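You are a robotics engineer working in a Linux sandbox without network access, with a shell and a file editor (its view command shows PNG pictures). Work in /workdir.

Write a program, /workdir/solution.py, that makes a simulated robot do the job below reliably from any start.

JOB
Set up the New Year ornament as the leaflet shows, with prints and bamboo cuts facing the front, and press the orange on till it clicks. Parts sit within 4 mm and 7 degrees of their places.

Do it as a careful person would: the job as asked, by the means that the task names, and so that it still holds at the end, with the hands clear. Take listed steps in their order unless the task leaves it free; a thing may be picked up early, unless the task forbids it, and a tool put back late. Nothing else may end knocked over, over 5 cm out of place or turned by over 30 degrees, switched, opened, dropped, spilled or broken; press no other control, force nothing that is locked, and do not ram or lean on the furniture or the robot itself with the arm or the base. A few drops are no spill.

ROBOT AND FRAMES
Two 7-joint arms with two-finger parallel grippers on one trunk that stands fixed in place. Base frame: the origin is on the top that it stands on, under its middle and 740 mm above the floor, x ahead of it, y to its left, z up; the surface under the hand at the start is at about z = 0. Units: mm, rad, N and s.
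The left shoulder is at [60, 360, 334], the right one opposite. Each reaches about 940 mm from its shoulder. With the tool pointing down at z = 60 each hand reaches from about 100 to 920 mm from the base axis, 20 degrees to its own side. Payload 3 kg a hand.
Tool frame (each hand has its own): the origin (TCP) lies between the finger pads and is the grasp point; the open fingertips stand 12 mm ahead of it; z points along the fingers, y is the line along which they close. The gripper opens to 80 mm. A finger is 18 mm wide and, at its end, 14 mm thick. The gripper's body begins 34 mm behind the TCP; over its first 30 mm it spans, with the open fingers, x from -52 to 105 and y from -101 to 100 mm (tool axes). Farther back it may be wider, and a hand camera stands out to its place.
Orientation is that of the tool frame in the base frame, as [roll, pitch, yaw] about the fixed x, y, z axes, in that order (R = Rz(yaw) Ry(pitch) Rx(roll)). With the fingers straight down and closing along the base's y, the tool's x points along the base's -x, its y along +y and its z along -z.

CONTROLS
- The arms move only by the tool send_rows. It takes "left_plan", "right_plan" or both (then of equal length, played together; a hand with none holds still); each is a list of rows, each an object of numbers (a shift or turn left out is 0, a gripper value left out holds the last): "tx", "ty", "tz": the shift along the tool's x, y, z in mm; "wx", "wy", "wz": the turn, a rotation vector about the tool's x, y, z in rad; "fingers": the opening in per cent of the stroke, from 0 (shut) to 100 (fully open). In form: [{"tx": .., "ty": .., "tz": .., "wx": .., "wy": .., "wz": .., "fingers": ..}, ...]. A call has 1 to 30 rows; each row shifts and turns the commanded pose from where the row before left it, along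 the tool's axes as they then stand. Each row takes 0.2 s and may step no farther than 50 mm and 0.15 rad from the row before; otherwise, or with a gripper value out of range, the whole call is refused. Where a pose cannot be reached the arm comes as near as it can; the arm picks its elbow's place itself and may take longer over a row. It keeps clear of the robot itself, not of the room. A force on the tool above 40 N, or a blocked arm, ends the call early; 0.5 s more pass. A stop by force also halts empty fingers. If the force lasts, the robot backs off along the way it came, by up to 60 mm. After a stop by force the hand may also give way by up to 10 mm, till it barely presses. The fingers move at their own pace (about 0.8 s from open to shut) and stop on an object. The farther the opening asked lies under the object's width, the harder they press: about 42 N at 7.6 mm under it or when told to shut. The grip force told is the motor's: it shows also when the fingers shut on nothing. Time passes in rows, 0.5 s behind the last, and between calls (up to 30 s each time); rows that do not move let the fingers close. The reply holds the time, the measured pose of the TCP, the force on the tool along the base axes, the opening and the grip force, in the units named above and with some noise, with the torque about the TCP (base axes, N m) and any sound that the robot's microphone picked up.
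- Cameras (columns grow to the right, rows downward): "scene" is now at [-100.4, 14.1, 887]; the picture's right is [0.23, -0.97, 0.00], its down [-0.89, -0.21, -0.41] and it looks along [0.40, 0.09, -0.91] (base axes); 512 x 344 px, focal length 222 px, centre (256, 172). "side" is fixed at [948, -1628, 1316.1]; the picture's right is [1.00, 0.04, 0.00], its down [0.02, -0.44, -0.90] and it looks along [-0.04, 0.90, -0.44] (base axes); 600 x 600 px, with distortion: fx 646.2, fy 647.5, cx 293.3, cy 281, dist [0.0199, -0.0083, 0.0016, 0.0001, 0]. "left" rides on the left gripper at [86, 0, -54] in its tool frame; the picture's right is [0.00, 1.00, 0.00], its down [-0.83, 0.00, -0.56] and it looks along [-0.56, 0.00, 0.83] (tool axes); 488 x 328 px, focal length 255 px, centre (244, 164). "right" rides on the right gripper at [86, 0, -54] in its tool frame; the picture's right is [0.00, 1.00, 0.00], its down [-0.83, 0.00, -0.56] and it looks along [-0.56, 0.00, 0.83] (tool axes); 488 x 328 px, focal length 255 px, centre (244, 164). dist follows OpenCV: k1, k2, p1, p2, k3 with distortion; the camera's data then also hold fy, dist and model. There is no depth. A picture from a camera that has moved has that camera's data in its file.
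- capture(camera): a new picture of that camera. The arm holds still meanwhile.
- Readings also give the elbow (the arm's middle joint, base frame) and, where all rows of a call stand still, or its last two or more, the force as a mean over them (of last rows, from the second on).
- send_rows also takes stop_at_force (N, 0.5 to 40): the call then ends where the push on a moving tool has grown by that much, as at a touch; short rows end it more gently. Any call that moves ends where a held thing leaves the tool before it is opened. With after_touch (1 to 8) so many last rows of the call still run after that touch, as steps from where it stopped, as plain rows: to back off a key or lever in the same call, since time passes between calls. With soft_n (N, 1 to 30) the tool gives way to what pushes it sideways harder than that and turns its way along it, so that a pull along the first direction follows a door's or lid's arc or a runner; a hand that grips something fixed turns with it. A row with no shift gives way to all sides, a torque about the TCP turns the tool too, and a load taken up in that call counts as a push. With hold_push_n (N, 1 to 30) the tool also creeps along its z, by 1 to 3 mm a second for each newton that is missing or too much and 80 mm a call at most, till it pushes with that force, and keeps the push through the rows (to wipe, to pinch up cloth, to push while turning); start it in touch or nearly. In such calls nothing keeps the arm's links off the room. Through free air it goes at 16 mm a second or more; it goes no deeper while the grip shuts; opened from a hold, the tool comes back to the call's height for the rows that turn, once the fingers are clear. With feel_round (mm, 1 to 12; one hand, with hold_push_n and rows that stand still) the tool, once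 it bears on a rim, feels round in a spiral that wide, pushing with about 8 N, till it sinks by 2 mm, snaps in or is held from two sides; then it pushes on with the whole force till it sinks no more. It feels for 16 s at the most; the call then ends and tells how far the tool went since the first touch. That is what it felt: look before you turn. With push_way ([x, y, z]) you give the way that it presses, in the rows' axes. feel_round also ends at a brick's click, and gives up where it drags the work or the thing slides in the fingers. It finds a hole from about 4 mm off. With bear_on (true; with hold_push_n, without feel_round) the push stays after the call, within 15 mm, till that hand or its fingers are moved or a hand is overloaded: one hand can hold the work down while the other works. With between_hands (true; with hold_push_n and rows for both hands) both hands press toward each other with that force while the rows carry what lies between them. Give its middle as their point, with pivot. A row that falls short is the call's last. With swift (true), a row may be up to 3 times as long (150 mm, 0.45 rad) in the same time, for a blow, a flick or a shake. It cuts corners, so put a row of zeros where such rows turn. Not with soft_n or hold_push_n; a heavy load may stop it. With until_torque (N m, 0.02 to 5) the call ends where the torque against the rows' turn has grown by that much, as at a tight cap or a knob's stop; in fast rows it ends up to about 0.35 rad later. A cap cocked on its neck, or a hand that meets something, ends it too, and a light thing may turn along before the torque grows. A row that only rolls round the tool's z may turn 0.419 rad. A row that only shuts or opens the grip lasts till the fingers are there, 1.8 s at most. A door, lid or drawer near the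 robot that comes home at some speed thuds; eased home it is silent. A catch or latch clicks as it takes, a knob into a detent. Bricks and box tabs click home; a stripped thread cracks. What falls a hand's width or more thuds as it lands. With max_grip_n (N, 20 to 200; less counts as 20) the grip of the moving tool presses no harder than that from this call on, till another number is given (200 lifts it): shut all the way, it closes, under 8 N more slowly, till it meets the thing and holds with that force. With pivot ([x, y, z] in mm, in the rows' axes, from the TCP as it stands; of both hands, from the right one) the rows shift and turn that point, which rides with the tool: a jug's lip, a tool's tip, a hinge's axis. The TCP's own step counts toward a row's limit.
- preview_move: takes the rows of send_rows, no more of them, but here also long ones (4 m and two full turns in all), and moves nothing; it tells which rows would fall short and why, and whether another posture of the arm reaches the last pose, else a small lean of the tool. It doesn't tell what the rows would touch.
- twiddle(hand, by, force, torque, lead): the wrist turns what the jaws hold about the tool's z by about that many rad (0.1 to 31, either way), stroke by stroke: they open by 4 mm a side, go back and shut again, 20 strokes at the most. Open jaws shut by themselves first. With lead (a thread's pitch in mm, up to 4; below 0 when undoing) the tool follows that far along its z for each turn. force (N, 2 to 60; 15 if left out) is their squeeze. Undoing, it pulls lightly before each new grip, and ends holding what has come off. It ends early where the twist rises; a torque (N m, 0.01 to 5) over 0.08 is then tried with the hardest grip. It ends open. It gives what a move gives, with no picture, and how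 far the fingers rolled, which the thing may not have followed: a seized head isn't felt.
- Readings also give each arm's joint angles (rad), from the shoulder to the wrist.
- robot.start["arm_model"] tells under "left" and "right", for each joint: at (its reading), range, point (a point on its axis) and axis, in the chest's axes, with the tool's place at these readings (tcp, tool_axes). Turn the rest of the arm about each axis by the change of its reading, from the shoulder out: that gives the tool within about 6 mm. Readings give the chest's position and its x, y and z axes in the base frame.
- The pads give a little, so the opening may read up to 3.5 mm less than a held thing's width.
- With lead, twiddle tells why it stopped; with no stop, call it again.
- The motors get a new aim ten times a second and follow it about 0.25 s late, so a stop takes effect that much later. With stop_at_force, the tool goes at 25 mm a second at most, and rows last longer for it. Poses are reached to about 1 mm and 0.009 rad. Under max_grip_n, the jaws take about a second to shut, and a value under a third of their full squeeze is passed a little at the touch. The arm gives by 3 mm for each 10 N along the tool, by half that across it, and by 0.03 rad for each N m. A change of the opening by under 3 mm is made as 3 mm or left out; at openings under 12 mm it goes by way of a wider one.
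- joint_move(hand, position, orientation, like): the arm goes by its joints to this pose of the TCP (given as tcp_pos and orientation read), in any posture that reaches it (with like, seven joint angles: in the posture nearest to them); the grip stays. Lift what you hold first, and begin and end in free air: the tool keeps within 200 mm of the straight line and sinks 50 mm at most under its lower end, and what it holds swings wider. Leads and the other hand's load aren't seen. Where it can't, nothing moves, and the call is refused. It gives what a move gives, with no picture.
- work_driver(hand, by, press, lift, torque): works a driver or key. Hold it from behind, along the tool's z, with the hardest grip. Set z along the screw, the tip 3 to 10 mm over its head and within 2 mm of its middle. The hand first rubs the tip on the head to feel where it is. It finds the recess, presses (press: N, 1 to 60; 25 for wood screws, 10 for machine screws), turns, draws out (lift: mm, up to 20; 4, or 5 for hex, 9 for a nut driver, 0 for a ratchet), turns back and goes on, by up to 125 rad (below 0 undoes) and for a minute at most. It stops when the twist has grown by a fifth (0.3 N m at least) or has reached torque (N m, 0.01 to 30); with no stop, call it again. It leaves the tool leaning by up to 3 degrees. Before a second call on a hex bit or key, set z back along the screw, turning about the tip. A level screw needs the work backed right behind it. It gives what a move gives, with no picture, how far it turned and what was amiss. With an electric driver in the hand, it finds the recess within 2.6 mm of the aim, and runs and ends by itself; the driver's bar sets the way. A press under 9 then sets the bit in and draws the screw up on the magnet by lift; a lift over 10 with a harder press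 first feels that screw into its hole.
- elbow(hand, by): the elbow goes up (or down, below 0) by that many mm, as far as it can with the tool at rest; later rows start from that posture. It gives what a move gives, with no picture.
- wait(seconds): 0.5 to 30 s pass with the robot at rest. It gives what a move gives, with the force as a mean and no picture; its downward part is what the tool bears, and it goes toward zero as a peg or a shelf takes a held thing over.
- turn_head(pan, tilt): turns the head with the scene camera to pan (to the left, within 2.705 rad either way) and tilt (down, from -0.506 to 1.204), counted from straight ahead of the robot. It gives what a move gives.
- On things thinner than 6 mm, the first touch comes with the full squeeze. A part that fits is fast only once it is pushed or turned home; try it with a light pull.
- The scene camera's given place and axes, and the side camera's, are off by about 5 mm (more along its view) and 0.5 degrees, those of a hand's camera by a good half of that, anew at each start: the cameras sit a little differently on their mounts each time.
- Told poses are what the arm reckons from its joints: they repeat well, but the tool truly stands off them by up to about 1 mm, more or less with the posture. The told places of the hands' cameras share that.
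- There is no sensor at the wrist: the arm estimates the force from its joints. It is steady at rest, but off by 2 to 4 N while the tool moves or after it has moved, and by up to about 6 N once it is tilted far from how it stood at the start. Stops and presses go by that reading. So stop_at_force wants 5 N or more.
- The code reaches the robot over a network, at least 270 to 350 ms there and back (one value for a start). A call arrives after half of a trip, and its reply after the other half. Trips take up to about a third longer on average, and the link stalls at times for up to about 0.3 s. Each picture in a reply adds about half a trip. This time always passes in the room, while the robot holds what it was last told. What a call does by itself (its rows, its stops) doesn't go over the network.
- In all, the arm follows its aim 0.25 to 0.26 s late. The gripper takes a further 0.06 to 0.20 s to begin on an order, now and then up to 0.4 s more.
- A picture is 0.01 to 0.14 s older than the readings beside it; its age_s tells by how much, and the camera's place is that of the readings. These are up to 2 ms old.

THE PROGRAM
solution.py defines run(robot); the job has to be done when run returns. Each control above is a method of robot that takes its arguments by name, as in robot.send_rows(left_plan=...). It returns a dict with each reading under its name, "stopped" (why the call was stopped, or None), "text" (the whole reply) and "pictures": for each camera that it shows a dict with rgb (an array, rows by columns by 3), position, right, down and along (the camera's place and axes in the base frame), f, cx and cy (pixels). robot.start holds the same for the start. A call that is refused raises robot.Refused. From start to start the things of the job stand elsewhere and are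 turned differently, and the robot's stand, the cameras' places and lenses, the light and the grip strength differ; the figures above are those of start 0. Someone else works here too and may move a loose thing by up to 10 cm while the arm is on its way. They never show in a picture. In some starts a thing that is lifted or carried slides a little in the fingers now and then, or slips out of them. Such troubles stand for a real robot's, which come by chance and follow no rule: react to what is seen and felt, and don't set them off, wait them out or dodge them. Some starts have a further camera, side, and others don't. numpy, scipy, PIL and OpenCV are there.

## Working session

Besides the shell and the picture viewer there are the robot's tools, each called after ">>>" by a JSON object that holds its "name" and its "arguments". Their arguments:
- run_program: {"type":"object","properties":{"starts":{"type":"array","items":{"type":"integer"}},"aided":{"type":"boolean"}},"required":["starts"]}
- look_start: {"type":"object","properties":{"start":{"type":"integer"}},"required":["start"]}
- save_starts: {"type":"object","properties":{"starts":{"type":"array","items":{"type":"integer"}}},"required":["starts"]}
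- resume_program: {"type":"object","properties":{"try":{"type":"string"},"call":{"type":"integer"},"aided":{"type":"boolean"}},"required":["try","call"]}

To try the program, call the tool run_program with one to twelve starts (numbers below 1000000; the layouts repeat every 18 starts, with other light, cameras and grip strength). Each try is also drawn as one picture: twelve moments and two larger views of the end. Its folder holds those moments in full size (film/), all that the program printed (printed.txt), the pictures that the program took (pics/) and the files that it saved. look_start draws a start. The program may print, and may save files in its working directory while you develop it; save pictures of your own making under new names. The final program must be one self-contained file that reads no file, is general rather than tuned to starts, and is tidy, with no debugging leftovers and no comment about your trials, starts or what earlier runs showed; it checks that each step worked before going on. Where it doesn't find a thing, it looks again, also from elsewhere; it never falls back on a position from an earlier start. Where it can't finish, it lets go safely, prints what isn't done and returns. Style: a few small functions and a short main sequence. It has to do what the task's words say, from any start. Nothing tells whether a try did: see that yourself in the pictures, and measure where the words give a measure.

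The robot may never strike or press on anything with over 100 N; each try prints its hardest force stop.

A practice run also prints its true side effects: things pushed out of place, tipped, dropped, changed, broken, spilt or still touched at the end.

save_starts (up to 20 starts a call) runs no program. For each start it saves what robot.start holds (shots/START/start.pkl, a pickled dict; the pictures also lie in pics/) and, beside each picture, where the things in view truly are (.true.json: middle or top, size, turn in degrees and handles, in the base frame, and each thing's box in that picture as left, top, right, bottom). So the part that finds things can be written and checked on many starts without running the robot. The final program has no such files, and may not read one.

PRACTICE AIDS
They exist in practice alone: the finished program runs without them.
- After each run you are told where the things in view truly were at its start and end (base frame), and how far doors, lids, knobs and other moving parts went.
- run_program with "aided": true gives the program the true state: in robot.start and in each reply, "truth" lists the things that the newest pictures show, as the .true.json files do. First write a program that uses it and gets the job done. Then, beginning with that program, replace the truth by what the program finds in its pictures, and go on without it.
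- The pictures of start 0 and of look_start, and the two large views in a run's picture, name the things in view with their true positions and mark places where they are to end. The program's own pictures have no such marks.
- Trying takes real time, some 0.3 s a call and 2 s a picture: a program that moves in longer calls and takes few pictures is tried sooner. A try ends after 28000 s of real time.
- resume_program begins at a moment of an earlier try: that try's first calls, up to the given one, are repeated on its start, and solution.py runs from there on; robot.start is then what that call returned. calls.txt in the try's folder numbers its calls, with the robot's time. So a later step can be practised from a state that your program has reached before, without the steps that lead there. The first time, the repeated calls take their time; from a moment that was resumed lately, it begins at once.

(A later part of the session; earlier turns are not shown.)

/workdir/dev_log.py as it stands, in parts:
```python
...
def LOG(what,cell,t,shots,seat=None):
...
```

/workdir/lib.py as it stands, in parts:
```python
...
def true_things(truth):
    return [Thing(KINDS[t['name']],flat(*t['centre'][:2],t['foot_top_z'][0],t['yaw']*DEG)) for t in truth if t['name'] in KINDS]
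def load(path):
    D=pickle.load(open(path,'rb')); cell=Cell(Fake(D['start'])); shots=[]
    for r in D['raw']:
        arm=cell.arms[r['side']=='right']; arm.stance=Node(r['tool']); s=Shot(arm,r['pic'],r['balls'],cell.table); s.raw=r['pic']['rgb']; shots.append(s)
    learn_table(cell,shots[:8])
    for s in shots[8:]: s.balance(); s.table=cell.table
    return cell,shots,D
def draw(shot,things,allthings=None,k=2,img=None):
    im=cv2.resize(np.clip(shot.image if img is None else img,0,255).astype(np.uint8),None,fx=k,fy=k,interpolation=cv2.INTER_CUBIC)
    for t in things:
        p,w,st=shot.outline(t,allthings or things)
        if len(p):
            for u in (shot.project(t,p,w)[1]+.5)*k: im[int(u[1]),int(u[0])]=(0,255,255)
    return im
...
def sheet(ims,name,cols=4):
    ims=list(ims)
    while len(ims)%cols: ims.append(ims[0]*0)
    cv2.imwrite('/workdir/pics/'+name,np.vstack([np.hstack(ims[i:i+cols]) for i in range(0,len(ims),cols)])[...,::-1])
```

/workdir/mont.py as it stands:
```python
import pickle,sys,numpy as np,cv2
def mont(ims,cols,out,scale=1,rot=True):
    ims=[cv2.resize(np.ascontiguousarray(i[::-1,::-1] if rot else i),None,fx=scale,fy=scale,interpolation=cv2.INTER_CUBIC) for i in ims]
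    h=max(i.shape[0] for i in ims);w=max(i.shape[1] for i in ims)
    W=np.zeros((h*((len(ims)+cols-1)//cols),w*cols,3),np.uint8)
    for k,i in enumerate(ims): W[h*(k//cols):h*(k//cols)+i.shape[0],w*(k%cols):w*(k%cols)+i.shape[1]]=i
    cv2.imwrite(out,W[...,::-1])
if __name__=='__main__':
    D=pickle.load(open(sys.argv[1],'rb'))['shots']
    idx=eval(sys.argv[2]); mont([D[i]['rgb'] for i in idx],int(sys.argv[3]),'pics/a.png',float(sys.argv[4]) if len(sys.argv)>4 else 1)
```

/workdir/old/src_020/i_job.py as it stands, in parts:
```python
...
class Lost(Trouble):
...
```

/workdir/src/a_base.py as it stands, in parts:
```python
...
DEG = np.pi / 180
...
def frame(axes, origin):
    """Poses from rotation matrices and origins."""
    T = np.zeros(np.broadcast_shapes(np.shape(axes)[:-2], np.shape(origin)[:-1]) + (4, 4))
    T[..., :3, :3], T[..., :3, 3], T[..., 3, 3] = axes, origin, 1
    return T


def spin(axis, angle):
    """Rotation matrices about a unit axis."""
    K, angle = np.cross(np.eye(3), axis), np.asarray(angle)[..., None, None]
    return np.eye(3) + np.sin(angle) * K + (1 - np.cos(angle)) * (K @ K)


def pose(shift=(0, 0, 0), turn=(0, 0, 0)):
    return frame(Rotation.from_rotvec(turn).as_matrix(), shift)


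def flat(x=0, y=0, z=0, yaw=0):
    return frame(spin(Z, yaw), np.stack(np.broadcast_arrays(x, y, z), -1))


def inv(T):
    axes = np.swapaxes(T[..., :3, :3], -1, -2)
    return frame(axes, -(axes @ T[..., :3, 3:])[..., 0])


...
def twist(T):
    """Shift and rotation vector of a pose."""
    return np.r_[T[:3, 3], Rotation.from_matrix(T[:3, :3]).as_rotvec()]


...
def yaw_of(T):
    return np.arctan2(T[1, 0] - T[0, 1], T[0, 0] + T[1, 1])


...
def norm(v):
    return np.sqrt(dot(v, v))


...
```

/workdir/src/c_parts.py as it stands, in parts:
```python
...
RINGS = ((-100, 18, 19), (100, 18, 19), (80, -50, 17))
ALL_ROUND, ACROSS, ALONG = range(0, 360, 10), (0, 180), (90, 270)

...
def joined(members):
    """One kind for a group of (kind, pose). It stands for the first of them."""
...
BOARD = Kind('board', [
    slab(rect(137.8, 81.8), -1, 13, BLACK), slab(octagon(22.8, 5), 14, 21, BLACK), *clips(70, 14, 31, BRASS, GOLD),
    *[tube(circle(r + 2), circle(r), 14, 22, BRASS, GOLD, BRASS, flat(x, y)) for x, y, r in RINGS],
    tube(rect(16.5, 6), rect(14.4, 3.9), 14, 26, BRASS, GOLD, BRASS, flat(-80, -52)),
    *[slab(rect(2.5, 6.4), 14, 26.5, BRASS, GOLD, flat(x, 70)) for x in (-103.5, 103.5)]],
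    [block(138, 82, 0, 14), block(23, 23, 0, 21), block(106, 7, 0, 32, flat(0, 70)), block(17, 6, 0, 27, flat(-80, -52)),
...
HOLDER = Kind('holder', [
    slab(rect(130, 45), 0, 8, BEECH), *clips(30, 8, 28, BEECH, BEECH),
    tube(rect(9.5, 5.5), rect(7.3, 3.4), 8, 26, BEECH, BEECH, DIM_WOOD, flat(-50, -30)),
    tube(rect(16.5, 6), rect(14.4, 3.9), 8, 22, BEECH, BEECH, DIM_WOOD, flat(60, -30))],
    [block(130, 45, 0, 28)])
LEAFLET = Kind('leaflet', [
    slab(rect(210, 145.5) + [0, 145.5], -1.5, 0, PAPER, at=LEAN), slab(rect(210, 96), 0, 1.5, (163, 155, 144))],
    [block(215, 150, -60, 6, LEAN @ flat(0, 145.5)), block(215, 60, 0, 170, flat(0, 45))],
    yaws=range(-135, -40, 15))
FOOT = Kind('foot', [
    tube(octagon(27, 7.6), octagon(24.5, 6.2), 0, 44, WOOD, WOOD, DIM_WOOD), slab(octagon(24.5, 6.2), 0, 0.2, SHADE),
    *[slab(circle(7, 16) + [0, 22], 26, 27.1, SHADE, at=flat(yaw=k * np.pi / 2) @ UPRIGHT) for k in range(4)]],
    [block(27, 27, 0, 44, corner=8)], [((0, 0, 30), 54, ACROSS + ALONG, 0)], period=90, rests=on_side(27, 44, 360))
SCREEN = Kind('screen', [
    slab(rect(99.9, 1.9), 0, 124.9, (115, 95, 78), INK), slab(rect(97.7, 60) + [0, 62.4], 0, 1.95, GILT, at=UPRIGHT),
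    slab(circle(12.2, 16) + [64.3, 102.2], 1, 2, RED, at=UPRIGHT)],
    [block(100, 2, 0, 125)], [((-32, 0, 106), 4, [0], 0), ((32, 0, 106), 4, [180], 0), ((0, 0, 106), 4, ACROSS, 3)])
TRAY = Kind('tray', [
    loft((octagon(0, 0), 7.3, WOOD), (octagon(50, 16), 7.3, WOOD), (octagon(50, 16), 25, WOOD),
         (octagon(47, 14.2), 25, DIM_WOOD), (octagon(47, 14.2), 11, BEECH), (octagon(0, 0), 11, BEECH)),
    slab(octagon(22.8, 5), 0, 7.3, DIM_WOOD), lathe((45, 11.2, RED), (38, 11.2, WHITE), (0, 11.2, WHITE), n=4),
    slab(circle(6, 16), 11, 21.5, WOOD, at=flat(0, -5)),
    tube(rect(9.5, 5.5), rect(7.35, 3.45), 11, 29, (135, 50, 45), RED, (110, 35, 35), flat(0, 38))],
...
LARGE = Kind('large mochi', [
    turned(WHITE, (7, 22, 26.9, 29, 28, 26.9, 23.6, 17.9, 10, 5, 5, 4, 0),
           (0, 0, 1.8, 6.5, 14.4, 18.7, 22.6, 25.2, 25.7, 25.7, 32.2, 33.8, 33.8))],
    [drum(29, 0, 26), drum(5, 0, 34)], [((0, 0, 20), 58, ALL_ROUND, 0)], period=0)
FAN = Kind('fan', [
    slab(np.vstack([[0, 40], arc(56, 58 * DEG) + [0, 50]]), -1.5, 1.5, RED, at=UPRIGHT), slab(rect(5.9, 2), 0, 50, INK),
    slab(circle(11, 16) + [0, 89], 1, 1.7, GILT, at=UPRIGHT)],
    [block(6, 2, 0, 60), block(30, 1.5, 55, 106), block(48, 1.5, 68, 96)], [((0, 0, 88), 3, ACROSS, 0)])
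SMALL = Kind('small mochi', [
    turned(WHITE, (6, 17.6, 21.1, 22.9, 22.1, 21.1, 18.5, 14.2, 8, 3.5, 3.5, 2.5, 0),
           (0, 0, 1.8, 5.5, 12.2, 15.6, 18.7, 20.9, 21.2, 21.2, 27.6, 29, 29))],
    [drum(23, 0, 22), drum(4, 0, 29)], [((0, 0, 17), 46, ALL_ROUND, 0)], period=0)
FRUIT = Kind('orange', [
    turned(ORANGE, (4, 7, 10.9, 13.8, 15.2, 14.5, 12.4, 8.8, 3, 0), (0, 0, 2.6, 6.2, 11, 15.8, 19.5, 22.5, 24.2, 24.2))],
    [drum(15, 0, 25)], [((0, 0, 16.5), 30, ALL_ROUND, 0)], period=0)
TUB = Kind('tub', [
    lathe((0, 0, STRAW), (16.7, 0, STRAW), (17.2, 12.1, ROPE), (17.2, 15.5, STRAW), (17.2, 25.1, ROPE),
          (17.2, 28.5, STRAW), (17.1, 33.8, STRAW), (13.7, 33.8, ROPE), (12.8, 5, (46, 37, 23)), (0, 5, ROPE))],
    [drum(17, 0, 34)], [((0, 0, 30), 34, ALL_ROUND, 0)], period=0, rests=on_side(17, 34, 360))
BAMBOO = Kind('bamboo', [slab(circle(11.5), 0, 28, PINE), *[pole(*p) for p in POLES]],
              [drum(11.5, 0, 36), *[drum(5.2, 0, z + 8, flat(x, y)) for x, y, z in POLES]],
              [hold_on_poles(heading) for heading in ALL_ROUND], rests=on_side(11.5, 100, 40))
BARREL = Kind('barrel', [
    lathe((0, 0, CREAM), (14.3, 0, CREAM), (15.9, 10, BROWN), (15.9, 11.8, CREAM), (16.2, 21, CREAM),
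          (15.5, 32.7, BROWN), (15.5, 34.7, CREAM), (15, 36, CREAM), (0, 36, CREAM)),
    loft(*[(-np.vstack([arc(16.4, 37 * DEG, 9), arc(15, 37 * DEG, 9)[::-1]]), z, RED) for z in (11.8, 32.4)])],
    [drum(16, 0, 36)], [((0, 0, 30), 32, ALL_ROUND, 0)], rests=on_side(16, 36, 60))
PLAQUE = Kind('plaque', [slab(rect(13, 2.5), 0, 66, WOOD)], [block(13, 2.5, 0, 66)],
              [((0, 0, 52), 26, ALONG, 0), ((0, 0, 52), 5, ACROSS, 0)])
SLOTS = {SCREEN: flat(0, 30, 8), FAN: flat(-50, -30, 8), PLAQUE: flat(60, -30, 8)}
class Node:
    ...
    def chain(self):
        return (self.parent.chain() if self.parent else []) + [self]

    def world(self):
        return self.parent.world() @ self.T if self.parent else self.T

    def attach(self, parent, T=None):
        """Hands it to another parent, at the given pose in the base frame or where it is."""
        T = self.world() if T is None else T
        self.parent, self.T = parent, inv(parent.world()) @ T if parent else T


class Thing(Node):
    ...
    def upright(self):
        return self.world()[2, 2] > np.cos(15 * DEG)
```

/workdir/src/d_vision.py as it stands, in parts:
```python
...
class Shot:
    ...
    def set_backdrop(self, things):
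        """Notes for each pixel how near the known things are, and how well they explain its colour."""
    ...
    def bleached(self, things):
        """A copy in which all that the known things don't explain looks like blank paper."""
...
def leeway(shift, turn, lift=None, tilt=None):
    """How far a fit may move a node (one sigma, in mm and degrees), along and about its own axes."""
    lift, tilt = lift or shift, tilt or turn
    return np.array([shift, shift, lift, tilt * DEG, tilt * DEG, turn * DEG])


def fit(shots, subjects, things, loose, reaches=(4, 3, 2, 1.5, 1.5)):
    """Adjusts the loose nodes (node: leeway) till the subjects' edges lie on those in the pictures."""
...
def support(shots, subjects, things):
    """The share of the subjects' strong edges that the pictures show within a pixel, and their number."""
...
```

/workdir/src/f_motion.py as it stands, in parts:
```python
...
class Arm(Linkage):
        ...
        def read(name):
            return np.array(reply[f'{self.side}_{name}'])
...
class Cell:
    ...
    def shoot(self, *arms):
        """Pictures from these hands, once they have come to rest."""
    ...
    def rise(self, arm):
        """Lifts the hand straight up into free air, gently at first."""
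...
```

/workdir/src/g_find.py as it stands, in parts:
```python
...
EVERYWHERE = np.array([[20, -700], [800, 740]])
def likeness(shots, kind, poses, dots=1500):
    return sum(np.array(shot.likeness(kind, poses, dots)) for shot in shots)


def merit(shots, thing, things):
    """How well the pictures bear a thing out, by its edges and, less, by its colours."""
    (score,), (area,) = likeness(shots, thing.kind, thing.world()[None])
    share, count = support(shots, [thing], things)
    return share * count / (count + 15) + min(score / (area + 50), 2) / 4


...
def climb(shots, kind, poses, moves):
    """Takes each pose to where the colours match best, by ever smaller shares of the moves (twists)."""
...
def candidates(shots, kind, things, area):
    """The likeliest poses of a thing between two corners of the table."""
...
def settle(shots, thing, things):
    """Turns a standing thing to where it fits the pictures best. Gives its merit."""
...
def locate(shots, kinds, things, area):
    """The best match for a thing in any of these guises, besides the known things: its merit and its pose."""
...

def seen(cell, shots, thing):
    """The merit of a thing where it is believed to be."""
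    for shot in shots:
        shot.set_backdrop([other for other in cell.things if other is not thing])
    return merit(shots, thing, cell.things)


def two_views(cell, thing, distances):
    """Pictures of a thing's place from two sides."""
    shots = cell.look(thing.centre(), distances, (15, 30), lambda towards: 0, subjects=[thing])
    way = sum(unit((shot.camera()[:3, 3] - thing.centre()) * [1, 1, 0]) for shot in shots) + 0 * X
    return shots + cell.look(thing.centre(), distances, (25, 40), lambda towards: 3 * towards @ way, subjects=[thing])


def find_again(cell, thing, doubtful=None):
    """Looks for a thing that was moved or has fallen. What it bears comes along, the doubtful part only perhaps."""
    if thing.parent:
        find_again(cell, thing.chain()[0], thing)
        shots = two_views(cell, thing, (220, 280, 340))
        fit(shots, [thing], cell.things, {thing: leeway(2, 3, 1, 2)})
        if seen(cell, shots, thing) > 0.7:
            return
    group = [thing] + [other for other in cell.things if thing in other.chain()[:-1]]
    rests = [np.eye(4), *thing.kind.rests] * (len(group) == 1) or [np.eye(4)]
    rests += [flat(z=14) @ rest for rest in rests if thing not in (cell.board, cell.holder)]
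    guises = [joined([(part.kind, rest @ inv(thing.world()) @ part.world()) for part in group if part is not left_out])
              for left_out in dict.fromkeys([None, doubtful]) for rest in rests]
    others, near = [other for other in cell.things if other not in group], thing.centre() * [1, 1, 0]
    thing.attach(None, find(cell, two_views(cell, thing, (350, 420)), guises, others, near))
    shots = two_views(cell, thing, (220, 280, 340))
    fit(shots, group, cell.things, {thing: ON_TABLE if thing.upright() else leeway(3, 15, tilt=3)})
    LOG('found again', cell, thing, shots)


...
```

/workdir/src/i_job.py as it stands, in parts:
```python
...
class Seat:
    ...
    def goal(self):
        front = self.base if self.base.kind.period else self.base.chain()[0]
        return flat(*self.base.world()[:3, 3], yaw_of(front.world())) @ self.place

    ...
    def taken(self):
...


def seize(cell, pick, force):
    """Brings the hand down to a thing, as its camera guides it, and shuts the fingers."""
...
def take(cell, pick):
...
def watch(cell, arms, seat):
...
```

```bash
    if not options:
        raise NoWay(f'there is no free spot for the {thing.name}')
    return min(options, key=lambda option: option[0])[1]
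EOF
cat > src/i_job.py <<'EOF'
# ---------------------------------------------------------------- taking and setting a part

GRIP, TOUCH, BUMP = 25, 7, 12  # N
STANCE, FIXED = leeway(0.7, 0.1), leeway(0.3, 0.3)
SLID = np.array([4, 0.5, 4, 1.5 * DEG, 5 * DEG, 1.5 * DEG])
NUDGES = [(0, 0), (0, 0), (1.3, 0.4), (-1.3, -0.4), (-0.4, 1.3), (0.4, -1.3)]


class Seat:
    """A part's place on its base; `depth` is how far it sinks into or onto what holds it there."""

    def __init__(self, thing, base, place, depth):
        self.thing, self.base, self.place, self.depth = thing, base, place, depth

    def goal(self):
        front = self.base if self.base.kind.period else self.base.chain()[0]
        return flat(*self.base.world()[:3, 3], yaw_of(front.world())) @ self.place

    def miss(self):
        """How far the part is beside and above its place, and by how many degrees it is tilted and turned."""
        T, period = inv(self.goal()) @ self.thing.world(), self.thing.kind.period * DEG
        turn = abs((yaw_of(T) + period / 2) % period - period / 2) if period else 0
        return np.array([norm(T[:2, 3]), T[2, 3], np.arccos(min(T[2, 2], 1)) / DEG, turn / DEG])

    def taken(self):
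        return (abs(self.miss()) < ((3, 2.5, 5.5, 5) if self.depth else (8, 3, 5.5, 180))).all()


def seize(cell, pick, force):
    """Brings the hand down to a thing, as its camera guides it, and shuts the fingers."""
    arm, thing, shots = pick.arm, pick.thing, []
    cell.make_way(arm)
    cell.travel(arm, pick.q)
    cell.grip(arm, pick.opening)
    above = apply(thing.world(), thing.shape.corners)[:, 2].max() + 25 - (thing.world() @ pick.hold)[2, 3]
    play = leeway(2, 3, 0.7, 0.1) if thing.upright() else leeway(2, 8, tilt=2)
    for height, least in ((above, 0.35), (0, 0.35), (None, -0.1)):
        shots += cell.shoot(arm)
        fit(shots, [thing], cell.things, {thing: np.array([0.3, 2, 0.5, 0.04, 0.002, 0.01]) if thing.kind is SCREEN else play})
        LOG('take', cell, thing, shots[-1:])
        if seen(cell, shots[-1:], thing) < least:
            raise Lost(thing)
        if height is not None and cell.slide(arm, flat(z=height) @ thing.world() @ pick.hold, stop_at_force=BUMP):
            raise Lost(thing)
    cell.grip(arm, 0, max_grip_n=force)
    LOG('gripped %s %.1f of %.1f pitch %.0f cost %.0f' % (arm.side, arm.width, pick.width, np.arcsin(pick.hold[2, 0]) / DEG, pick.cost), cell, thing, [])
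    if not max(pick.width - 4.5, 0.35 * pick.width) < arm.width < pick.width + 3:
        cell.grip(arm, pick.opening)
        raise Lost(thing)


def take(cell, pick):
    """Picks a part up. The shutting fingers have centred it between them."""
    arm, thing = pick.arm, pick.thing
    seize(cell, pick, GRIP)
    arm.load, arm.span = thing, pick.width
    thing.attach(arm.slip)
    thing.T = flat(y=-apply(thing.T, pick.hold[:3, 3])[1]) @ thing.T
    cell.rise(arm)


def best_fit(cell, shots, seat, guesses):
    """Fits a part and its base from each guess (pose, leeways, bonus), and keeps the best result. Gives its merit."""
    thing, results = seat.thing, []
    common = {shot.stance: STANCE for shot in shots} | {seat.base: leeway(0.3, 0.3, 0.01, 0.01)}
    common[seat.base.chain()[0]] = leeway(1.5, 0.7, 0.01, 0.01)
    before = {node: node.T for node in [*common, *thing.chain()]}
    for T, loose, bonus in guesses:
        for node in before:
            node.T = T if node is thing else before[node]
        fit(shots, [thing, *seat.base.chain()], cell.things, common | loose, (6, 4, 3, 2, 1.5, 1.5))
        results.append((merit(shots, thing, cell.things) + bonus, {node: node.T for node in before}))
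    LOG('guesses %s' % np.round([r[0] * 100 for r in results]), cell, None, None)
    best, poses = max(results, key=lambda result: result[0])
    for node in poses:
        node.T = poses[node]
    return best


def watch(cell, arms, seat):
    """Measures the held part against its base. It may have slid in the fingers."""
    shots, thing, slip = cell.shoot(*arms), seat.thing, arms[0].slip
    guesses = [(thing.T, {slip: FIXED}, 0.08), (thing.T, {slip: SLID, thing: leeway(0.1, 5, tilt=0.1)}, 0)]
    if seen(cell, shots, thing) < 1:
        (x, y, z), tcp = thing.T[:3, :3], inv(thing.T)[:3, 3]
        moves = np.array([[*4 * x, 0, 0, 0], [*4 * z, 0, 0, 0], [*np.cross(tcp, y) / 15, *y / 15], [0, 0, 0, *Z / 8]])
        slid = climb(shots, thing.kind, thing.world()[None], moves)[0][0]
        guesses.append((inv(slip.world()) @ slid, guesses[1][1], -0.02))
    best_fit(cell, shots, seat, guesses)
    thing.T, slip.T = slip.T @ thing.T, np.eye(4)
    LOG('watch', cell, thing, shots, seat)
    return shots


def steer(arm, goal):
    """The tool pose that takes the load to the goal. A slight turn is left out, as it would be less exact."""
    now = arm.load.world()
    if apart(now, goal)[1] * max(arm.load.shape.radius, 50) < 0.7:
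        return frame(arm.aim[:3, :3], arm.tool[:3, 3] + goal[:3, 3] - now[:3, 3])
    return arm.reckoned(goal @ inv(now) @ arm.stance.T)


def bring_watcher(cell, arm, seat):
    """Puts the other hand where it sees the part go in. Gives the arms whose cameras are of use."""
    thing, goal = seat.thing, seat.goal()
    lower = arm.postures(goal @ inv(thing.T))
    lower = arm.rough_balls(lower[np.nan_to_num(norm(lower - arm.q), nan=np.inf).argmin()])
    others = np.vstack([arm.rough_balls(arm.q), np.nan_to_num(lower)])
    own = unit((arm.tool @ arm.mount.T - arm.tool)[:3, 3] * [1, 1, 0])
    front = goal[:3, 1] * (2 if thing.kind in (BAMBOO, BARREL) else 0.5)
    watcher = cell.aim_camera([cell.other(arm)], goal[:3, 3] + (seat.depth + 8) * Z, (200, 240, 280, 340), (40, 50, 60),
                              lambda towards: towards @ front + 3 * (towards @ own) ** 2, seat.base.chain(), others)
    return [arm, watcher] if watcher else [arm]


def hover(cell, arm, seat):
    """Carries the part to above its place. Gives the arms that watch it, and the opening to let go with."""
    cell.make_way(arm)
    cell.travel(arm, plan_place(cell, arm, seat.goal())[0])
    shots = watch(cell, [arm], seat)
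    base = seat.base.chain()[0]
    LOG('base %.2f %.2f/%d' % (seen(cell, shots, base), *support(shots, [base], cell.things)), cell, None, None)
    share, count = support(shots, [base], cell.things)
    if seat.depth and count > 100 and share < 0.25:
        raise Lost(base)
    q, opening = plan_place(cell, arm, seat.goal())
    cell.travel(arm, q)
    return bring_watcher(cell, arm, seat), opening


def line_up(cell, arms, seat, height):
    """Brings the part exactly over its place, so much above what will take it."""
    for _ in range(3):
        cell.reach(arms[0], steer(arms[0], flat(z=seat.depth + height) @ seat.goal()), stop_at_force=BUMP)
        watch(cell, arms, seat)
        if (abs(seat.miss() - [0, seat.depth + height, 0, 0]) < np.array([1.3, 2, 1.5, 1.5]) * height / 4).all():
            return


def press(cell, arm):
    """Pushes down ever harder till it clicks. Gives whether it did."""
    for push in (20, 30, 30):
        if 'snap' not in cell.heard and 'click' not in cell.heard:
            cell.call('send_rows', **{f'{arm.side}_plan': [{}] * 12}, hold_push_n=push, max_grip_n=1.4 * push,
                      push_way=(-arm.tool[2, :3]).tolist())
            arm.aim = arm.tool
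            LOG('pressed %s %s z %.1f' % (arm.force, cell.heard, arm.tool[2, 3]), cell, None, None)
    return 'snap' in cell.heard or 'click' in cell.heard


def insert(cell, arms, seat):
    """Lets the part sink into its place. Where it meets a rim, it is lifted and tried again a little aside."""
    arm = arms[0]
    line_up(cell, arms, seat, 20)
    for nudge in NUDGES:
        line_up(cell, arms, seat, 4)
        tool, cell.heard = steer(arm, seat.goal() @ flat(*nudge, 0.5)), ''
        cell.reach(arm, flat(z=seat.depth + 2.5) @ tool)
        stopped = cell.slide(arm, tool, step=1.3, stop_at_force=TOUCH)
        LOG('inserted %s %s' % (bool(stopped), arm.force), cell, seat.thing, [])
        watch(cell, arms, seat)
        if seat.thing.kind is not FRUIT and seat.taken():
            return
        if seat.thing.kind is FRUIT and seat.miss()[1] < 4.5 and press(cell, arm):
            return seat.thing.attach(arm.slip, seat.goal())
        cell.reach(arm, flat(z=max(seat.depth + 4 - seat.miss()[1], 3)) @ arm.aim, step=5)
    raise Trouble(f'the {seat.thing.name} does not go into its place')


def verify(cell, shots, seat):
    """Makes sure that a part sits right. A flat one may lean in its slot."""
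    thing = seat.thing
    leans = (0, -3, 3) if thing.kind in SLOTS else (0,)
    guesses = [(thing.T @ flat(y=lean / 3) @ pose(turn=X * lean * DEG), {thing: leeway(1.5, 3, tilt=1.5)}, 0) for lean in leans]
    seen(cell, shots, thing)
    best = best_fit(cell, shots, seat, guesses)
    LOG('verify', cell, thing, shots, seat)
    if best < 0.4:
        raise Lost(thing)
    if not seat.taken():
        raise Trouble(f'the {thing.name} does not sit right')
    T = thing.world()
    axes = T[:3, :3] if thing.kind in SLOTS else spin(Z, yaw_of(T))
    thing.attach(thing.parent, frame(axes, [*T[:2, 3], seat.goal()[2, 3]]))


def put(cell, arm, seat):
    """Sets the held part in its place and lets go."""
    arms, opening = hover(cell, arm, seat)
    insert(cell, arms, seat)
    seat.thing.attach(seat.base if seat.depth else None)
    arm.load = None
    cell.grip(arm, opening)
    cell.rise(arm)
    verify(cell, cell.shoot(*arms), seat)
EOF
cat > src/j_main.py <<'EOF'
# ---------------------------------------------------------------- the job

def leaflet_steps(things):
    """The seats, in the order of the leaflet."""
    def the(kind, number=0):
        return [thing for thing in things if thing.kind is kind][number]
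    board = the(BOARD)
    return [Seat(the(FOOT), board, flat(0, 0, 14), 7), Seat(the(SCREEN), board, flat(0, 70, 14), 18),
            Seat(the(TRAY), the(FOOT), flat(0, 0, 36.7), 7.5),
            Seat(the(LARGE), the(TRAY), flat(0, -5, 11), 11), Seat(the(FAN), the(TRAY), flat(0, 38, 11), 18),
            Seat(the(SMALL), the(LARGE), flat(0, 0, 25.7), 8),
            Seat(the(FRUIT), the(SMALL), flat(0, 0, 21.2), 8),
            Seat(the(TUB), board, flat(-100, 18, 14), 8), Seat(the(TUB, 1), board, flat(100, 18, 14), 8),
            Seat(the(BAMBOO), the(TUB), flat(0, 0, 5), 29), Seat(the(BAMBOO, 1), the(TUB, 1), flat(0, 0, 5), 29),
            Seat(the(BARREL), board, flat(80, -50, 14), 8), Seat(the(PLAQUE), board, flat(-80, -52, 14), 12)]


def loose_parts(cell):
    """The parts that stand on the bare table."""
    return [thing for thing in cell.things if not thing.parent and thing.kind not in (BOARD, HOLDER, LEAFLET)]


def spot_seat(cell, thing, T):
    return Seat(thing, cell.board, inv(cell.board.world()) @ T, 0)


def lay_down(cell, arm):
    """Stands the held part on a free spot, or back in its slot."""
    thing = arm.load
    if thing.kind in SLOTS:
        return put(cell, arm, Seat(thing, cell.holder, SLOTS[thing.kind], 20))
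    for poses in free_spots(cell):
        cost = ways_to_place(cell, arm, poses).cost[0]
        if cost.min() < np.inf:
            return put(cell, arm, spot_seat(cell, thing, poses[cost.argmin()]))
    raise NoWay(f'there is no free spot for the {thing.name}')


def persist(cell, step, *arguments, tries=10):
    """Does a step. After a mishap the hands rise, lost things are looked for, and it is tried in another way."""
    for attempt in range(tries):
        try:
            for arm in cell.arms:
                arm.whim = DICE.normal(0, min(attempt, 3) / 4, 7)
                if attempt:
                    cell.rise(arm)
            for thing in cell.things:
                if thing.lost:
                    find_again(cell, thing)
                    thing.lost = False
            return step(cell, *arguments)
        except Trouble as trouble:
            LOG('TROUBLE %s' % trouble, cell, None, None)
            if attempt == tries - 1:
                raise
            print(f'Trying again, as {trouble}.')


def move(cell, pick, seat):
    if pick.cost == np.inf:
        raise NoWay(f'no hand has room to take the {seat.thing.name}')
    take(cell, pick)
    put(cell, pick.arm, seat)


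def set_aside(cell, thing, *ways):
    """Stands a part on a free spot, where it suits these ways of handling it."""
    spot = stopover(cell, thing, ways_to_take(cell, thing), *ways)
    LOG('aside to %s' % spot[:2, 3], cell, thing, [])
    move(cell, Pick(cell, thing, spot), spot_seat(cell, thing, spot))


def clear_around(cell, T, thing):
    """Sets aside the loose part that stands nearest to a pose, save this one."""
    near = [part for part in loose_parts(cell) if part is not thing and apart(part.T, T)[0] < 220]
    for part in sorted(near, key=lambda part: apart(part.T, T)[0] * DICE.uniform(0.8, 1.2)):
        if Pick(cell, part).cost < np.inf:
            return set_aside(cell, part)
    raise NoWay(f'no hand has room for the {thing.name}')


def choose(cell, seat):
    """The best pick for a seat. Of two parts that are alike, the handier becomes the seat's."""
    thing = seat.thing
    parts = [thing] if thing.parent else [part for part in loose_parts(cell) if part.kind is thing.kind]
    for part in parts:
        if part.kind in (BAMBOO, BARREL) and part.upright():
            study(cell, part)
    pick = min([Pick(cell, part, seat.goal()) for part in parts], key=lambda p: (p.cost, p.taking.cost.min()))
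    thing.T, pick.thing.T, pick.thing = pick.thing.T, thing.T, thing
    return pick


def set_up(cell, seat):
    """Brings a part to its seat. Where no one grasp will do, it or a neighbour is first stood elsewhere."""
    thing = seat.thing
    for arm in cell.arms:
        if arm.load is thing and seat.tries < 2:
            seat.tries += 1
            return put(cell, arm, seat)
        if arm.load:
            lay_down(cell, arm)
    seat.tries = 0
    for _ in range(6):
        pick = choose(cell, seat)
        sure_of_front = thing.upright() or thing.kind not in (BAMBOO, BARREL)
        if pick.cost < np.inf and sure_of_front:
            return move(cell, pick, seat)
        if pick.leaving.cost.min() == np.inf:
            clear_around(cell, seat.goal(), thing)
        elif pick.taking.cost.min() == np.inf or thing.kind in SLOTS:
            clear_around(cell, thing.world(), thing)
        else:
            set_aside(cell, thing, pick.leaving)
    raise NoWay(f'no hand has room for the {thing.name}')


def withdraw(cell):
    """Empties the hands and parks them."""
    for arm in cell.arms:
        if arm.load:
            lay_down(cell, arm)
    for arm in sorted(cell.arms, key=lambda arm: arm is not cell.newest):
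        cell.park(arm)


def run(robot):
    cell, to_do = Cell(robot), None
    try:
        persist(cell, survey, tries=3)
        to_do = leaflet_steps(cell.things)
        while to_do:
            persist(cell, set_up, to_do[0])
            to_do.pop(0)
    except Trouble as trouble:
        print(f'Not done, as {trouble}:', ', '.join(seat.thing.name for seat in to_do) if to_do else 'all parts')
    for thing in cell.things:
        thing.lost = False
    try:
        persist(cell, withdraw, tries=4)
    except Trouble as trouble:
        print(f'The hands are not parked, as {trouble}.')
EOF
python - <<'EOF'
def sub(f,a,b):
    s=open(f).read(); assert a in s,(f,a); open(f,'w').write(s.replace(a,b,1))
sub('/workdir/src/i_job.py','self.thing, self.base, self.place, self.depth = thing, base, place, depth','self.thing, self.base, self.place, self.depth, self.tries = thing, base, place, depth, 0')
f='/workdir/dev_log.py'
sub(f,"""    _S['n']+=1; n=_S['n']; head='%3d c%d t%.0f'%(n,_S.get('calls',0),time.time()-_S['t0'])
""","""    if shots is None: return _p('       ',what,'c%d'%_S.get('calls',0) if 'TROUBLE' in what else '')
    _S['n']+=1; n=_S['n']; head='%3d c%d t%.0f'%(n,_S.get('calls',0),time.time()-_S['t0'])
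""")
sub(f,"""'slip %s'%(twist(arm[0].slip.T)*[1,1,1,57,57,57]) if arm and shots else '')""","""'slip %s'%(twist(t.T@inv(_S.get('held',t.T)))*[1,1,1,57,57,57]) if arm and shots else '')
    if arm and 'held' not in _S: _S['held']=t.T
    if 'gripped' in what: _S.pop('held',0)""")
s=open(f).read()
a=s.index('def _logged'); b=s.index('def run(robot)')
s=s[:a]+'''def _logged(self,control,**k):
    h=len(self.heard)
    try: r=_call(self,control,**k)
    except NoWay as e:
        if control=='joint_move':
            arm=self.arms[k['hand']=='right']
            _p('    REFUSED',arm.side,'from',np.round(arm.q,2).tolist(),'to',np.round(k['like'],2).tolist(),'other',np.round(self.other(arm).q,2).tolist(),'room',self.room(arm,np.array(k['like'])),'load',arm.load and arm.load.name,str(e)[-60:])
        raise
    finally: _S['calls']=_S.get('calls',0)+1
    if r: _p('    stopped:',control,r[:90])
    if self.heard[h:]: _p('    heard:',self.heard[h:])
    return r
Cell.call=_logged
'''+s[b:]
open(f,'w').write(s)
open('/workdir/build.py','w').write('''"""python build.py [dev.py ...]: joins src/*.py (and any dev files) into solution.py"""
import glob,sys
parts=[open(f).read().strip('\\n') for f in sorted(glob.glob('/workdir/src/*.py'))+sys.argv[1:]]
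text='\\n\\n\\n'.join(parts)+'\\n'
if len(sys.argv)==1: text=''.join(l for l in text.splitlines(True) if not l.lstrip().startswith('LOG('))
open('/workdir/solution.py','w').write(text)
''')
sub('/workdir/lib.py',"from _joined import *\nimport _joined as S\n","from _joined import *\nimport _joined as S\nS.LOG=lambda *a:None\n")
EOF
python build.py dev_log.py; python -m pyflakes solution.py 2>/dev/null | head; cat t14.py; ls runs/*/survey.pkl
```

```text
from lib import *
LAY=pickle.load(open('layouts.pkl','rb'))
for n in map(int,sys.argv[1:]):
    start=pickle.load(open(f'shots/{n}/start.pkl','rb'))
    cell=Cell(Fake(start)); cell.things=true_things(LAY[n]); cell.floor=FREE_AIR
    for a in cell.arms: a.q=PARKED
    b=[t for t in cell.things if t.kind is BOARD][0]
    line='%d board %s %.0f: '%(n,b.T[:2,3].round(),yaw_of(b.T)/DEG); t0=time.time()
    for seat in leaflet_steps(cell.things):
        p=Pick(cell,seat.thing,seat.goal())
        c=[np.isfinite(x).sum() for x in (p.taking.cost,p.leaving.cost,p.costs)]
        if c[2]<3 or min(c[:2])<6: line+='%s %s %.0f; '%(seat.thing.name,'/'.join(map(str,c)),p.cost)
        seat.thing.attach(seat.base,seat.goal())
    print(line,'(%.0fs)'%(time.time()-t0),flush=True)
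runs/014_start0/survey.pkl
runs/015_start1/survey.pkl
runs/015_start14/survey.pkl
runs/015_start2/survey.pkl
runs/015_start3/survey.pkl
runs/015_start35/survey.pkl
runs/015_start5/survey.pkl
runs/015_start53/survey.pkl
runs/015_start54/survey.pkl
```

```bash
cd /workdir && cat > ed.py <<'EOF'
def sub(f,a,b):
    f='/workdir/'+f; s=open(f).read(); assert a in s,(f,a); open(f,'w').write(s.replace(a,b,1))
def between(f,a,b,new):
    """replaces from the start of a up to the start of b (None: the end)"""
    f='/workdir/'+f; s=open(f).read(); i=s.index(a); j=len(s) if b is None else s.index(b,i+1); open(f,'w').write(s[:i]+new+s[j:])
EOF
python - <<'EOF'
from ed import *
f='src/g_find.py'
between(f,'def seen(','def two_views','''def seen(cell, shots, thing):
    """The merit of a thing where it is believed to be. All the others become the pictures' backdrop."""
    for shot in shots:
        shot.set_backdrop([other for other in cell.things if other is not thing])
    return merit(shots, thing, cell.things)


def best_fit(cell, shots, thing, base, guesses):
    """Fits a part and its base from each guess (pose, leeways, bonus), and keeps the best result. Gives its merit."""
    common = {shot.stance: leeway(0.7, 0.1) for shot in shots} | {base: leeway(0.3, 0.3, 0.01, 0.01)}
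    common[base.chain()[0]] = leeway(1.5, 0.7, 0.01, 0.01)
    before, results = {node: node.T for node in [*common, *thing.chain()]}, []
    for T, loose, bonus in guesses:
        for node in before:
            node.T = T if node is thing else before[node]
        fit(shots, [thing, *base.chain()], cell.things, common | loose, (6, 4, 3, 2, 1.5, 1.5))
        results.append((merit(shots, thing, cell.things) + bonus, {node: node.T for node in before}))
    LOG('guesses %s' % np.round([r[0] * 100 for r in results]), cell, None, None)
    best, poses = max(results, key=lambda result: result[0])
    for node in poses:
        node.T = poses[node]
    return best


def measure(cell, shots, thing):
    """Fits a part that has been let go; a flat one may lean in its slot. Gives its merit."""
    seen(cell, shots, thing)
    guesses = [(thing.T @ pose(Y * lean / 3, X * lean * DEG), {thing: leeway(1.5, 3, tilt=1.5)}, 0)
               for lean in ((0, -3, 3) if thing.kind in SLOTS else (0,))]
    return best_fit(cell, shots, thing, thing.parent or cell.board, guesses)


''')
sub(f,'''        shots = two_views(cell, thing, (220, 280, 340))
        fit(shots, [thing], cell.things, {thing: leeway(2, 3, 1, 2)})
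        if seen(cell, shots, thing) > 0.7:
            return
''','''        if measure(cell, two_views(cell, thing, (200, 260, 340)), thing) > 0.7:
            return
''')
sub(f,'''    rests = [np.eye(4), *thing.kind.rests] * (len(group) == 1) or [np.eye(4)]
    rests += [flat(z=14) @ rest for rest in rests if thing not in (cell.board, cell.holder)]
''','''    rests = [flat()]
    if thing not in (cell.board, cell.holder):
        rests = [flat(z=z) @ rest for z in (0, BOARD_TOP) for rest in (flat(), *thing.kind.rests)]
''')
sub('src/c_parts.py',"ALL_ROUND, ACROSS","BOARD_TOP = 14\nALL_ROUND, ACROSS")
f='src/i_job.py'
between(f,'def best_fit','def steer','''def watch(cell, arms, seat):
    """Measures the held part against its base. It may have slid in the fingers."""
    shots, thing, slip = cell.shoot(*arms), seat.thing, arms[0].slip
    seen(cell, shots, thing)
    (x, y, z), tcp = thing.T[:3, :3], inv(thing.T)[:3, 3]
    moves = np.array([[*4 * x, 0, 0, 0], [*4 * z, 0, 0, 0], [*np.cross(tcp, y) / 15, *y / 15], [0, 0, 0, *Z / 8]])
    slid = inv(slip.world()) @ climb(shots, thing.kind, thing.world()[None], moves)[0][0]
    free = {slip: SLID, thing: leeway(0.1, 5, tilt=0.1)}
    best_fit(cell, shots, thing, seat.base, [(thing.T, {slip: FAST}, 0.08), (thing.T, free, 0), (slid, free, -0.02)])
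    thing.T, slip.T = slip.T @ thing.T, np.eye(4)
    LOG('watch', cell, thing, shots, seat)
    return shots


''')
sub(f,'''STANCE, FIXED = leeway(0.7, 0.1), leeway(0.3, 0.3)
SLID = np.array([4, 0.5, 4, 1.5 * DEG, 5 * DEG, 1.5 * DEG])''','''FAST, SLID = leeway(0.3, 0.3), np.array([4, 0.5, 4, 1.5 * DEG, 5 * DEG, 1.5 * DEG])  # a part's play in the fingers''')
sub(f,'''    play = leeway(2, 3, 0.7, 0.1) if thing.upright() else leeway(2, 8, tilt=2)
''','''    play = leeway(1, 1, 0.5, 0.5) if thing.parent else leeway(2, 3, 0.7, 0.1) if thing.upright() else leeway(2, 8, tilt=2)
''')
sub(f,"{thing: np.array([0.3, 2, 0.5, 0.04, 0.002, 0.01]) if thing.kind is SCREEN else play}","{thing: play}")
between(f,'def take(','def watch','''def take(cell, pick):
    """Picks a part up. The shutting fingers centre it and square it up."""
    arm, thing = pick.arm, pick.thing
    seize(cell, pick, GRIP)
    shift, turn = twist(inv(arm.tool) @ thing.world() @ pick.hold).reshape(2, 3)
    thing.parent, thing.T = arm.slip, pose(shift * (X + Z), turn * Y) @ inv(pick.hold)
    arm.load, arm.span = thing, pick.width
    cell.rise(arm)


''')
between(f,'def verify','def put','')
sub(f,'''    verify(cell, cell.shoot(*arms), seat)
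''','''    shots = cell.shoot(*arms)
    sure = measure(cell, shots, seat.thing) > 0.4
    LOG('verify', cell, seat.thing, shots, seat)
    if not (sure and seat.taken()):
        raise Lost(seat.thing)
    seat.accept()
''')
sub(f,'''else (8, 3, 5.5, 180))).all()
''','''else (8, 3, 5.5, 180))).all()

    def accept(self):
        """Takes the part as resting on its base, whatever height and slight tilt the pictures gave."""
        T = self.thing.world()
        axes = T[:3, :3] if self.thing.kind in SLOTS else spin(Z, yaw_of(T))
        self.thing.attach(self.thing.parent, frame(axes, [*T[:2, 3], self.goal()[2, 3]]))
''')
sub('src/j_main.py','''    thing = seat.thing
    for arm in cell.arms:
        if arm.load is thing''','''    thing = seat.thing
    if thing.parent is seat.base and seat.taken():
        return seat.accept()
    for arm in cell.arms:
        if arm.load is thing''')
EOF
cat > t32.py <<'EOF'
"""the survey's finds on stored pictures"""
from lib import *
for path in sys.argv[1:]:
    cell,shots,D=load(path); truth=true_things(D['truth']); things=cell.things; n=D['n']; line=path+': '
    def go(kinds,kind,S_):
        global line
        score,T=locate(S_,kinds,things,EVERYWHERE); t=Thing(kind,T)
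        e=min(norm((u.T-T)[:2,3]) for u in truth if u.kind is kind) if T is not None else -1
        line+='%s %.2f e%.1f; '%(kind.name[:6],score,e); things.append(t); return t
    b=go([BOARD],BOARD,shots[:n]); loose={b:leeway(8,3,.05,.02),**{a.mount:leeway(4,.5) for a in cell.arms}}
    fit(shots[:n],[b],things,loose,(6,4,3,2,1.5))
    h=go([joined([(HOLDER,flat()),*SLOTS.items()])],HOLDER,shots[:n]); things+=[Thing(k,T,h) for k,T in SLOTS.items()]
    go([LEAFLET],LEAFLET,shots[:n]); fit(shots,[b],things,loose,(5,4,3,2))
    for k in (TRAY,FOOT,LARGE,SMALL,FRUIT,BAMBOO,BAMBOO,BARREL,TUB,TUB): go([k],k,shots)
    line+=' | absent: '
    for k in (TRAY,FOOT,LARGE,SMALL,FRUIT,BAMBOO,BARREL,TUB): line+='%.2f '%locate(shots[:n],[k],things,EVERYWHERE)[0]
    print(line,flush=True)
EOF
export OMP_NUM_THREADS=1 OPENBLAS_NUM_THREADS=1; python build.py dev_log.py; (timeout 560 python t32.py runs/015_start1/survey.pkl runs/015_start14/survey.pkl > o1.txt 2>&1 &) ; timeout 560 python t32.py runs/015_start35/survey.pkl runs/015_start53/survey.pkl; sleep 20; cat o1.txt
```

```text
runs/015_start35/survey.pkl: board 0.92 e2.2; holder 1.01 e0.5; leafle 0.73 e1.4; tray 0.89 e1.4; foot 1.16 e1.9; large  1.31 e0.5; small  1.23 e1.1; orange 1.43 e1.2; bamboo 1.03 e0.2; bamboo 1.10 e0.5; barrel 1.06 e0.3; tub 1.26 e0.4; tub 1.31 e0.2;  | absent: 0.13 0.41 0.74 0.70 0.25 0.16 0.34 0.05 
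runs/015_start53/survey.pkl: board 0.96 e1.9; holder 1.04 e0.4; leafle 0.65 e1.2; tray 1.12 e0.5; foot 1.30 e0.5; large  1.31 e1.0; small  1.29 e0.4; orange 1.42 e0.3; bamboo 1.10 e0.8; bamboo 1.17 e0.3; barrel 1.07 e0.9; tub 1.33 e0.2; tub 1.30 e0.4;  | absent: 0.30 0.13 0.85 0.78 0.00 0.11 0.27 0.09 
runs/015_start1/survey.pkl: board 1.20 e1.7; holder 0.94 e1.0; leafle 0.52 e79.7; tray 1.15 e1.0; foot 1.18 e0.2; large  0.65 e146.1; small  1.35 e0.7; orange 1.42 e0.4; bamboo 1.07 e0.8; bamboo 1.11 e0.4; barrel 1.19 e0.8; tub 1.29 e0.9; tub 1.25 e0.7;  | absent: 0.35 0.38 0.74 0.72 0.17 0.19 0.47 0.11 
runs/015_start14/survey.pkl: board 0.85 e2.0; holder 0.88 e0.5; leafle 0.64 e1.8; tray 0.12 e796.2; foot 0.84 e0.6; large  1.01 e0.2; small  1.01 e1.3; orange 1.37 e0.6; bamboo 1.07 e0.5; bamboo 1.12 e0.7; barrel 1.19 e0.6; tub 1.31 e0.2; tub 1.25 e0.4;  | absent: 0.22 0.18 0.86 0.58 0.22 0.18 0.16 0.00 
```

```bash
cd /workdir && cat > t33.py <<'EOF'
from lib import *
cell,shots,D=load(sys.argv[1]); truth=true_things(D['truth']); n=D['n']
things=[t for t in truth if t.kind in (BOARD,HOLDER,SCREEN,FAN,PLAQUE)]; b=things[0]
fit(shots[:n],[b],things,{b:leeway(8,3,.05,.02),**{a.mount:leeway(4,.5) for a in cell.arms}},(6,4,3,2,1.5))
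L=[t for t in truth if t.kind is LEAFLET][0]; print(n,L.T[:2,3],yaw_of(L.T)/DEG)
pl=[s.bleached(things) for s in shots[:n]]
for s in pl: s.set_backdrop(things)
print('true',merit(pl,L,things+[L]),support(pl,[L],things+[L]),likeness(pl,LEAFLET,L.T[None]))
ts=[]
for T in candidates(pl,LEAFLET,things,EVERYWHERE):
    t=Thing(LEAFLET,T); m=settle(pl,t,things+[t]); print(T[:2,3],yaw_of(T)/DEG,'->',t.T[:2,3],yaw_of(t.T)/DEG,m,support(pl,[t],things+[t]),likeness(pl,LEAFLET,t.T[None])); ts.append(t)
ims=[draw(s,[L],things+[L],k=1) for s in pl]+[draw(s,[ts[0]],things+[ts[0]],k=1) for s in shots[:n]]
sheet([cv2.resize(ims[k],(400,269)) for k in (2,3,4,7,8,9,n+2,n+3,n+4,n+7,n+8,n+9) if k<len(ims)],'leaf.png',3)
EOF
export OMP_NUM_THREADS=1 OPENBLAS_NUM_THREADS=1; python t33.py runs/015_start1/survey.pkl
```

```text
10 [718. 320.] -89.0
true 0.8435720605297936 (np.float64(0.46308724832214765), np.int64(149)) [[120895.78]
 [ 71428.39]]
[709.97 415.21] -105.0 -> [708.61 416.45] -104.4073150489537 0.5619325245393556 (np.float64(0.1724137931034483), np.int64(116)) [[119170.97]
 [ 72746.48]]
```

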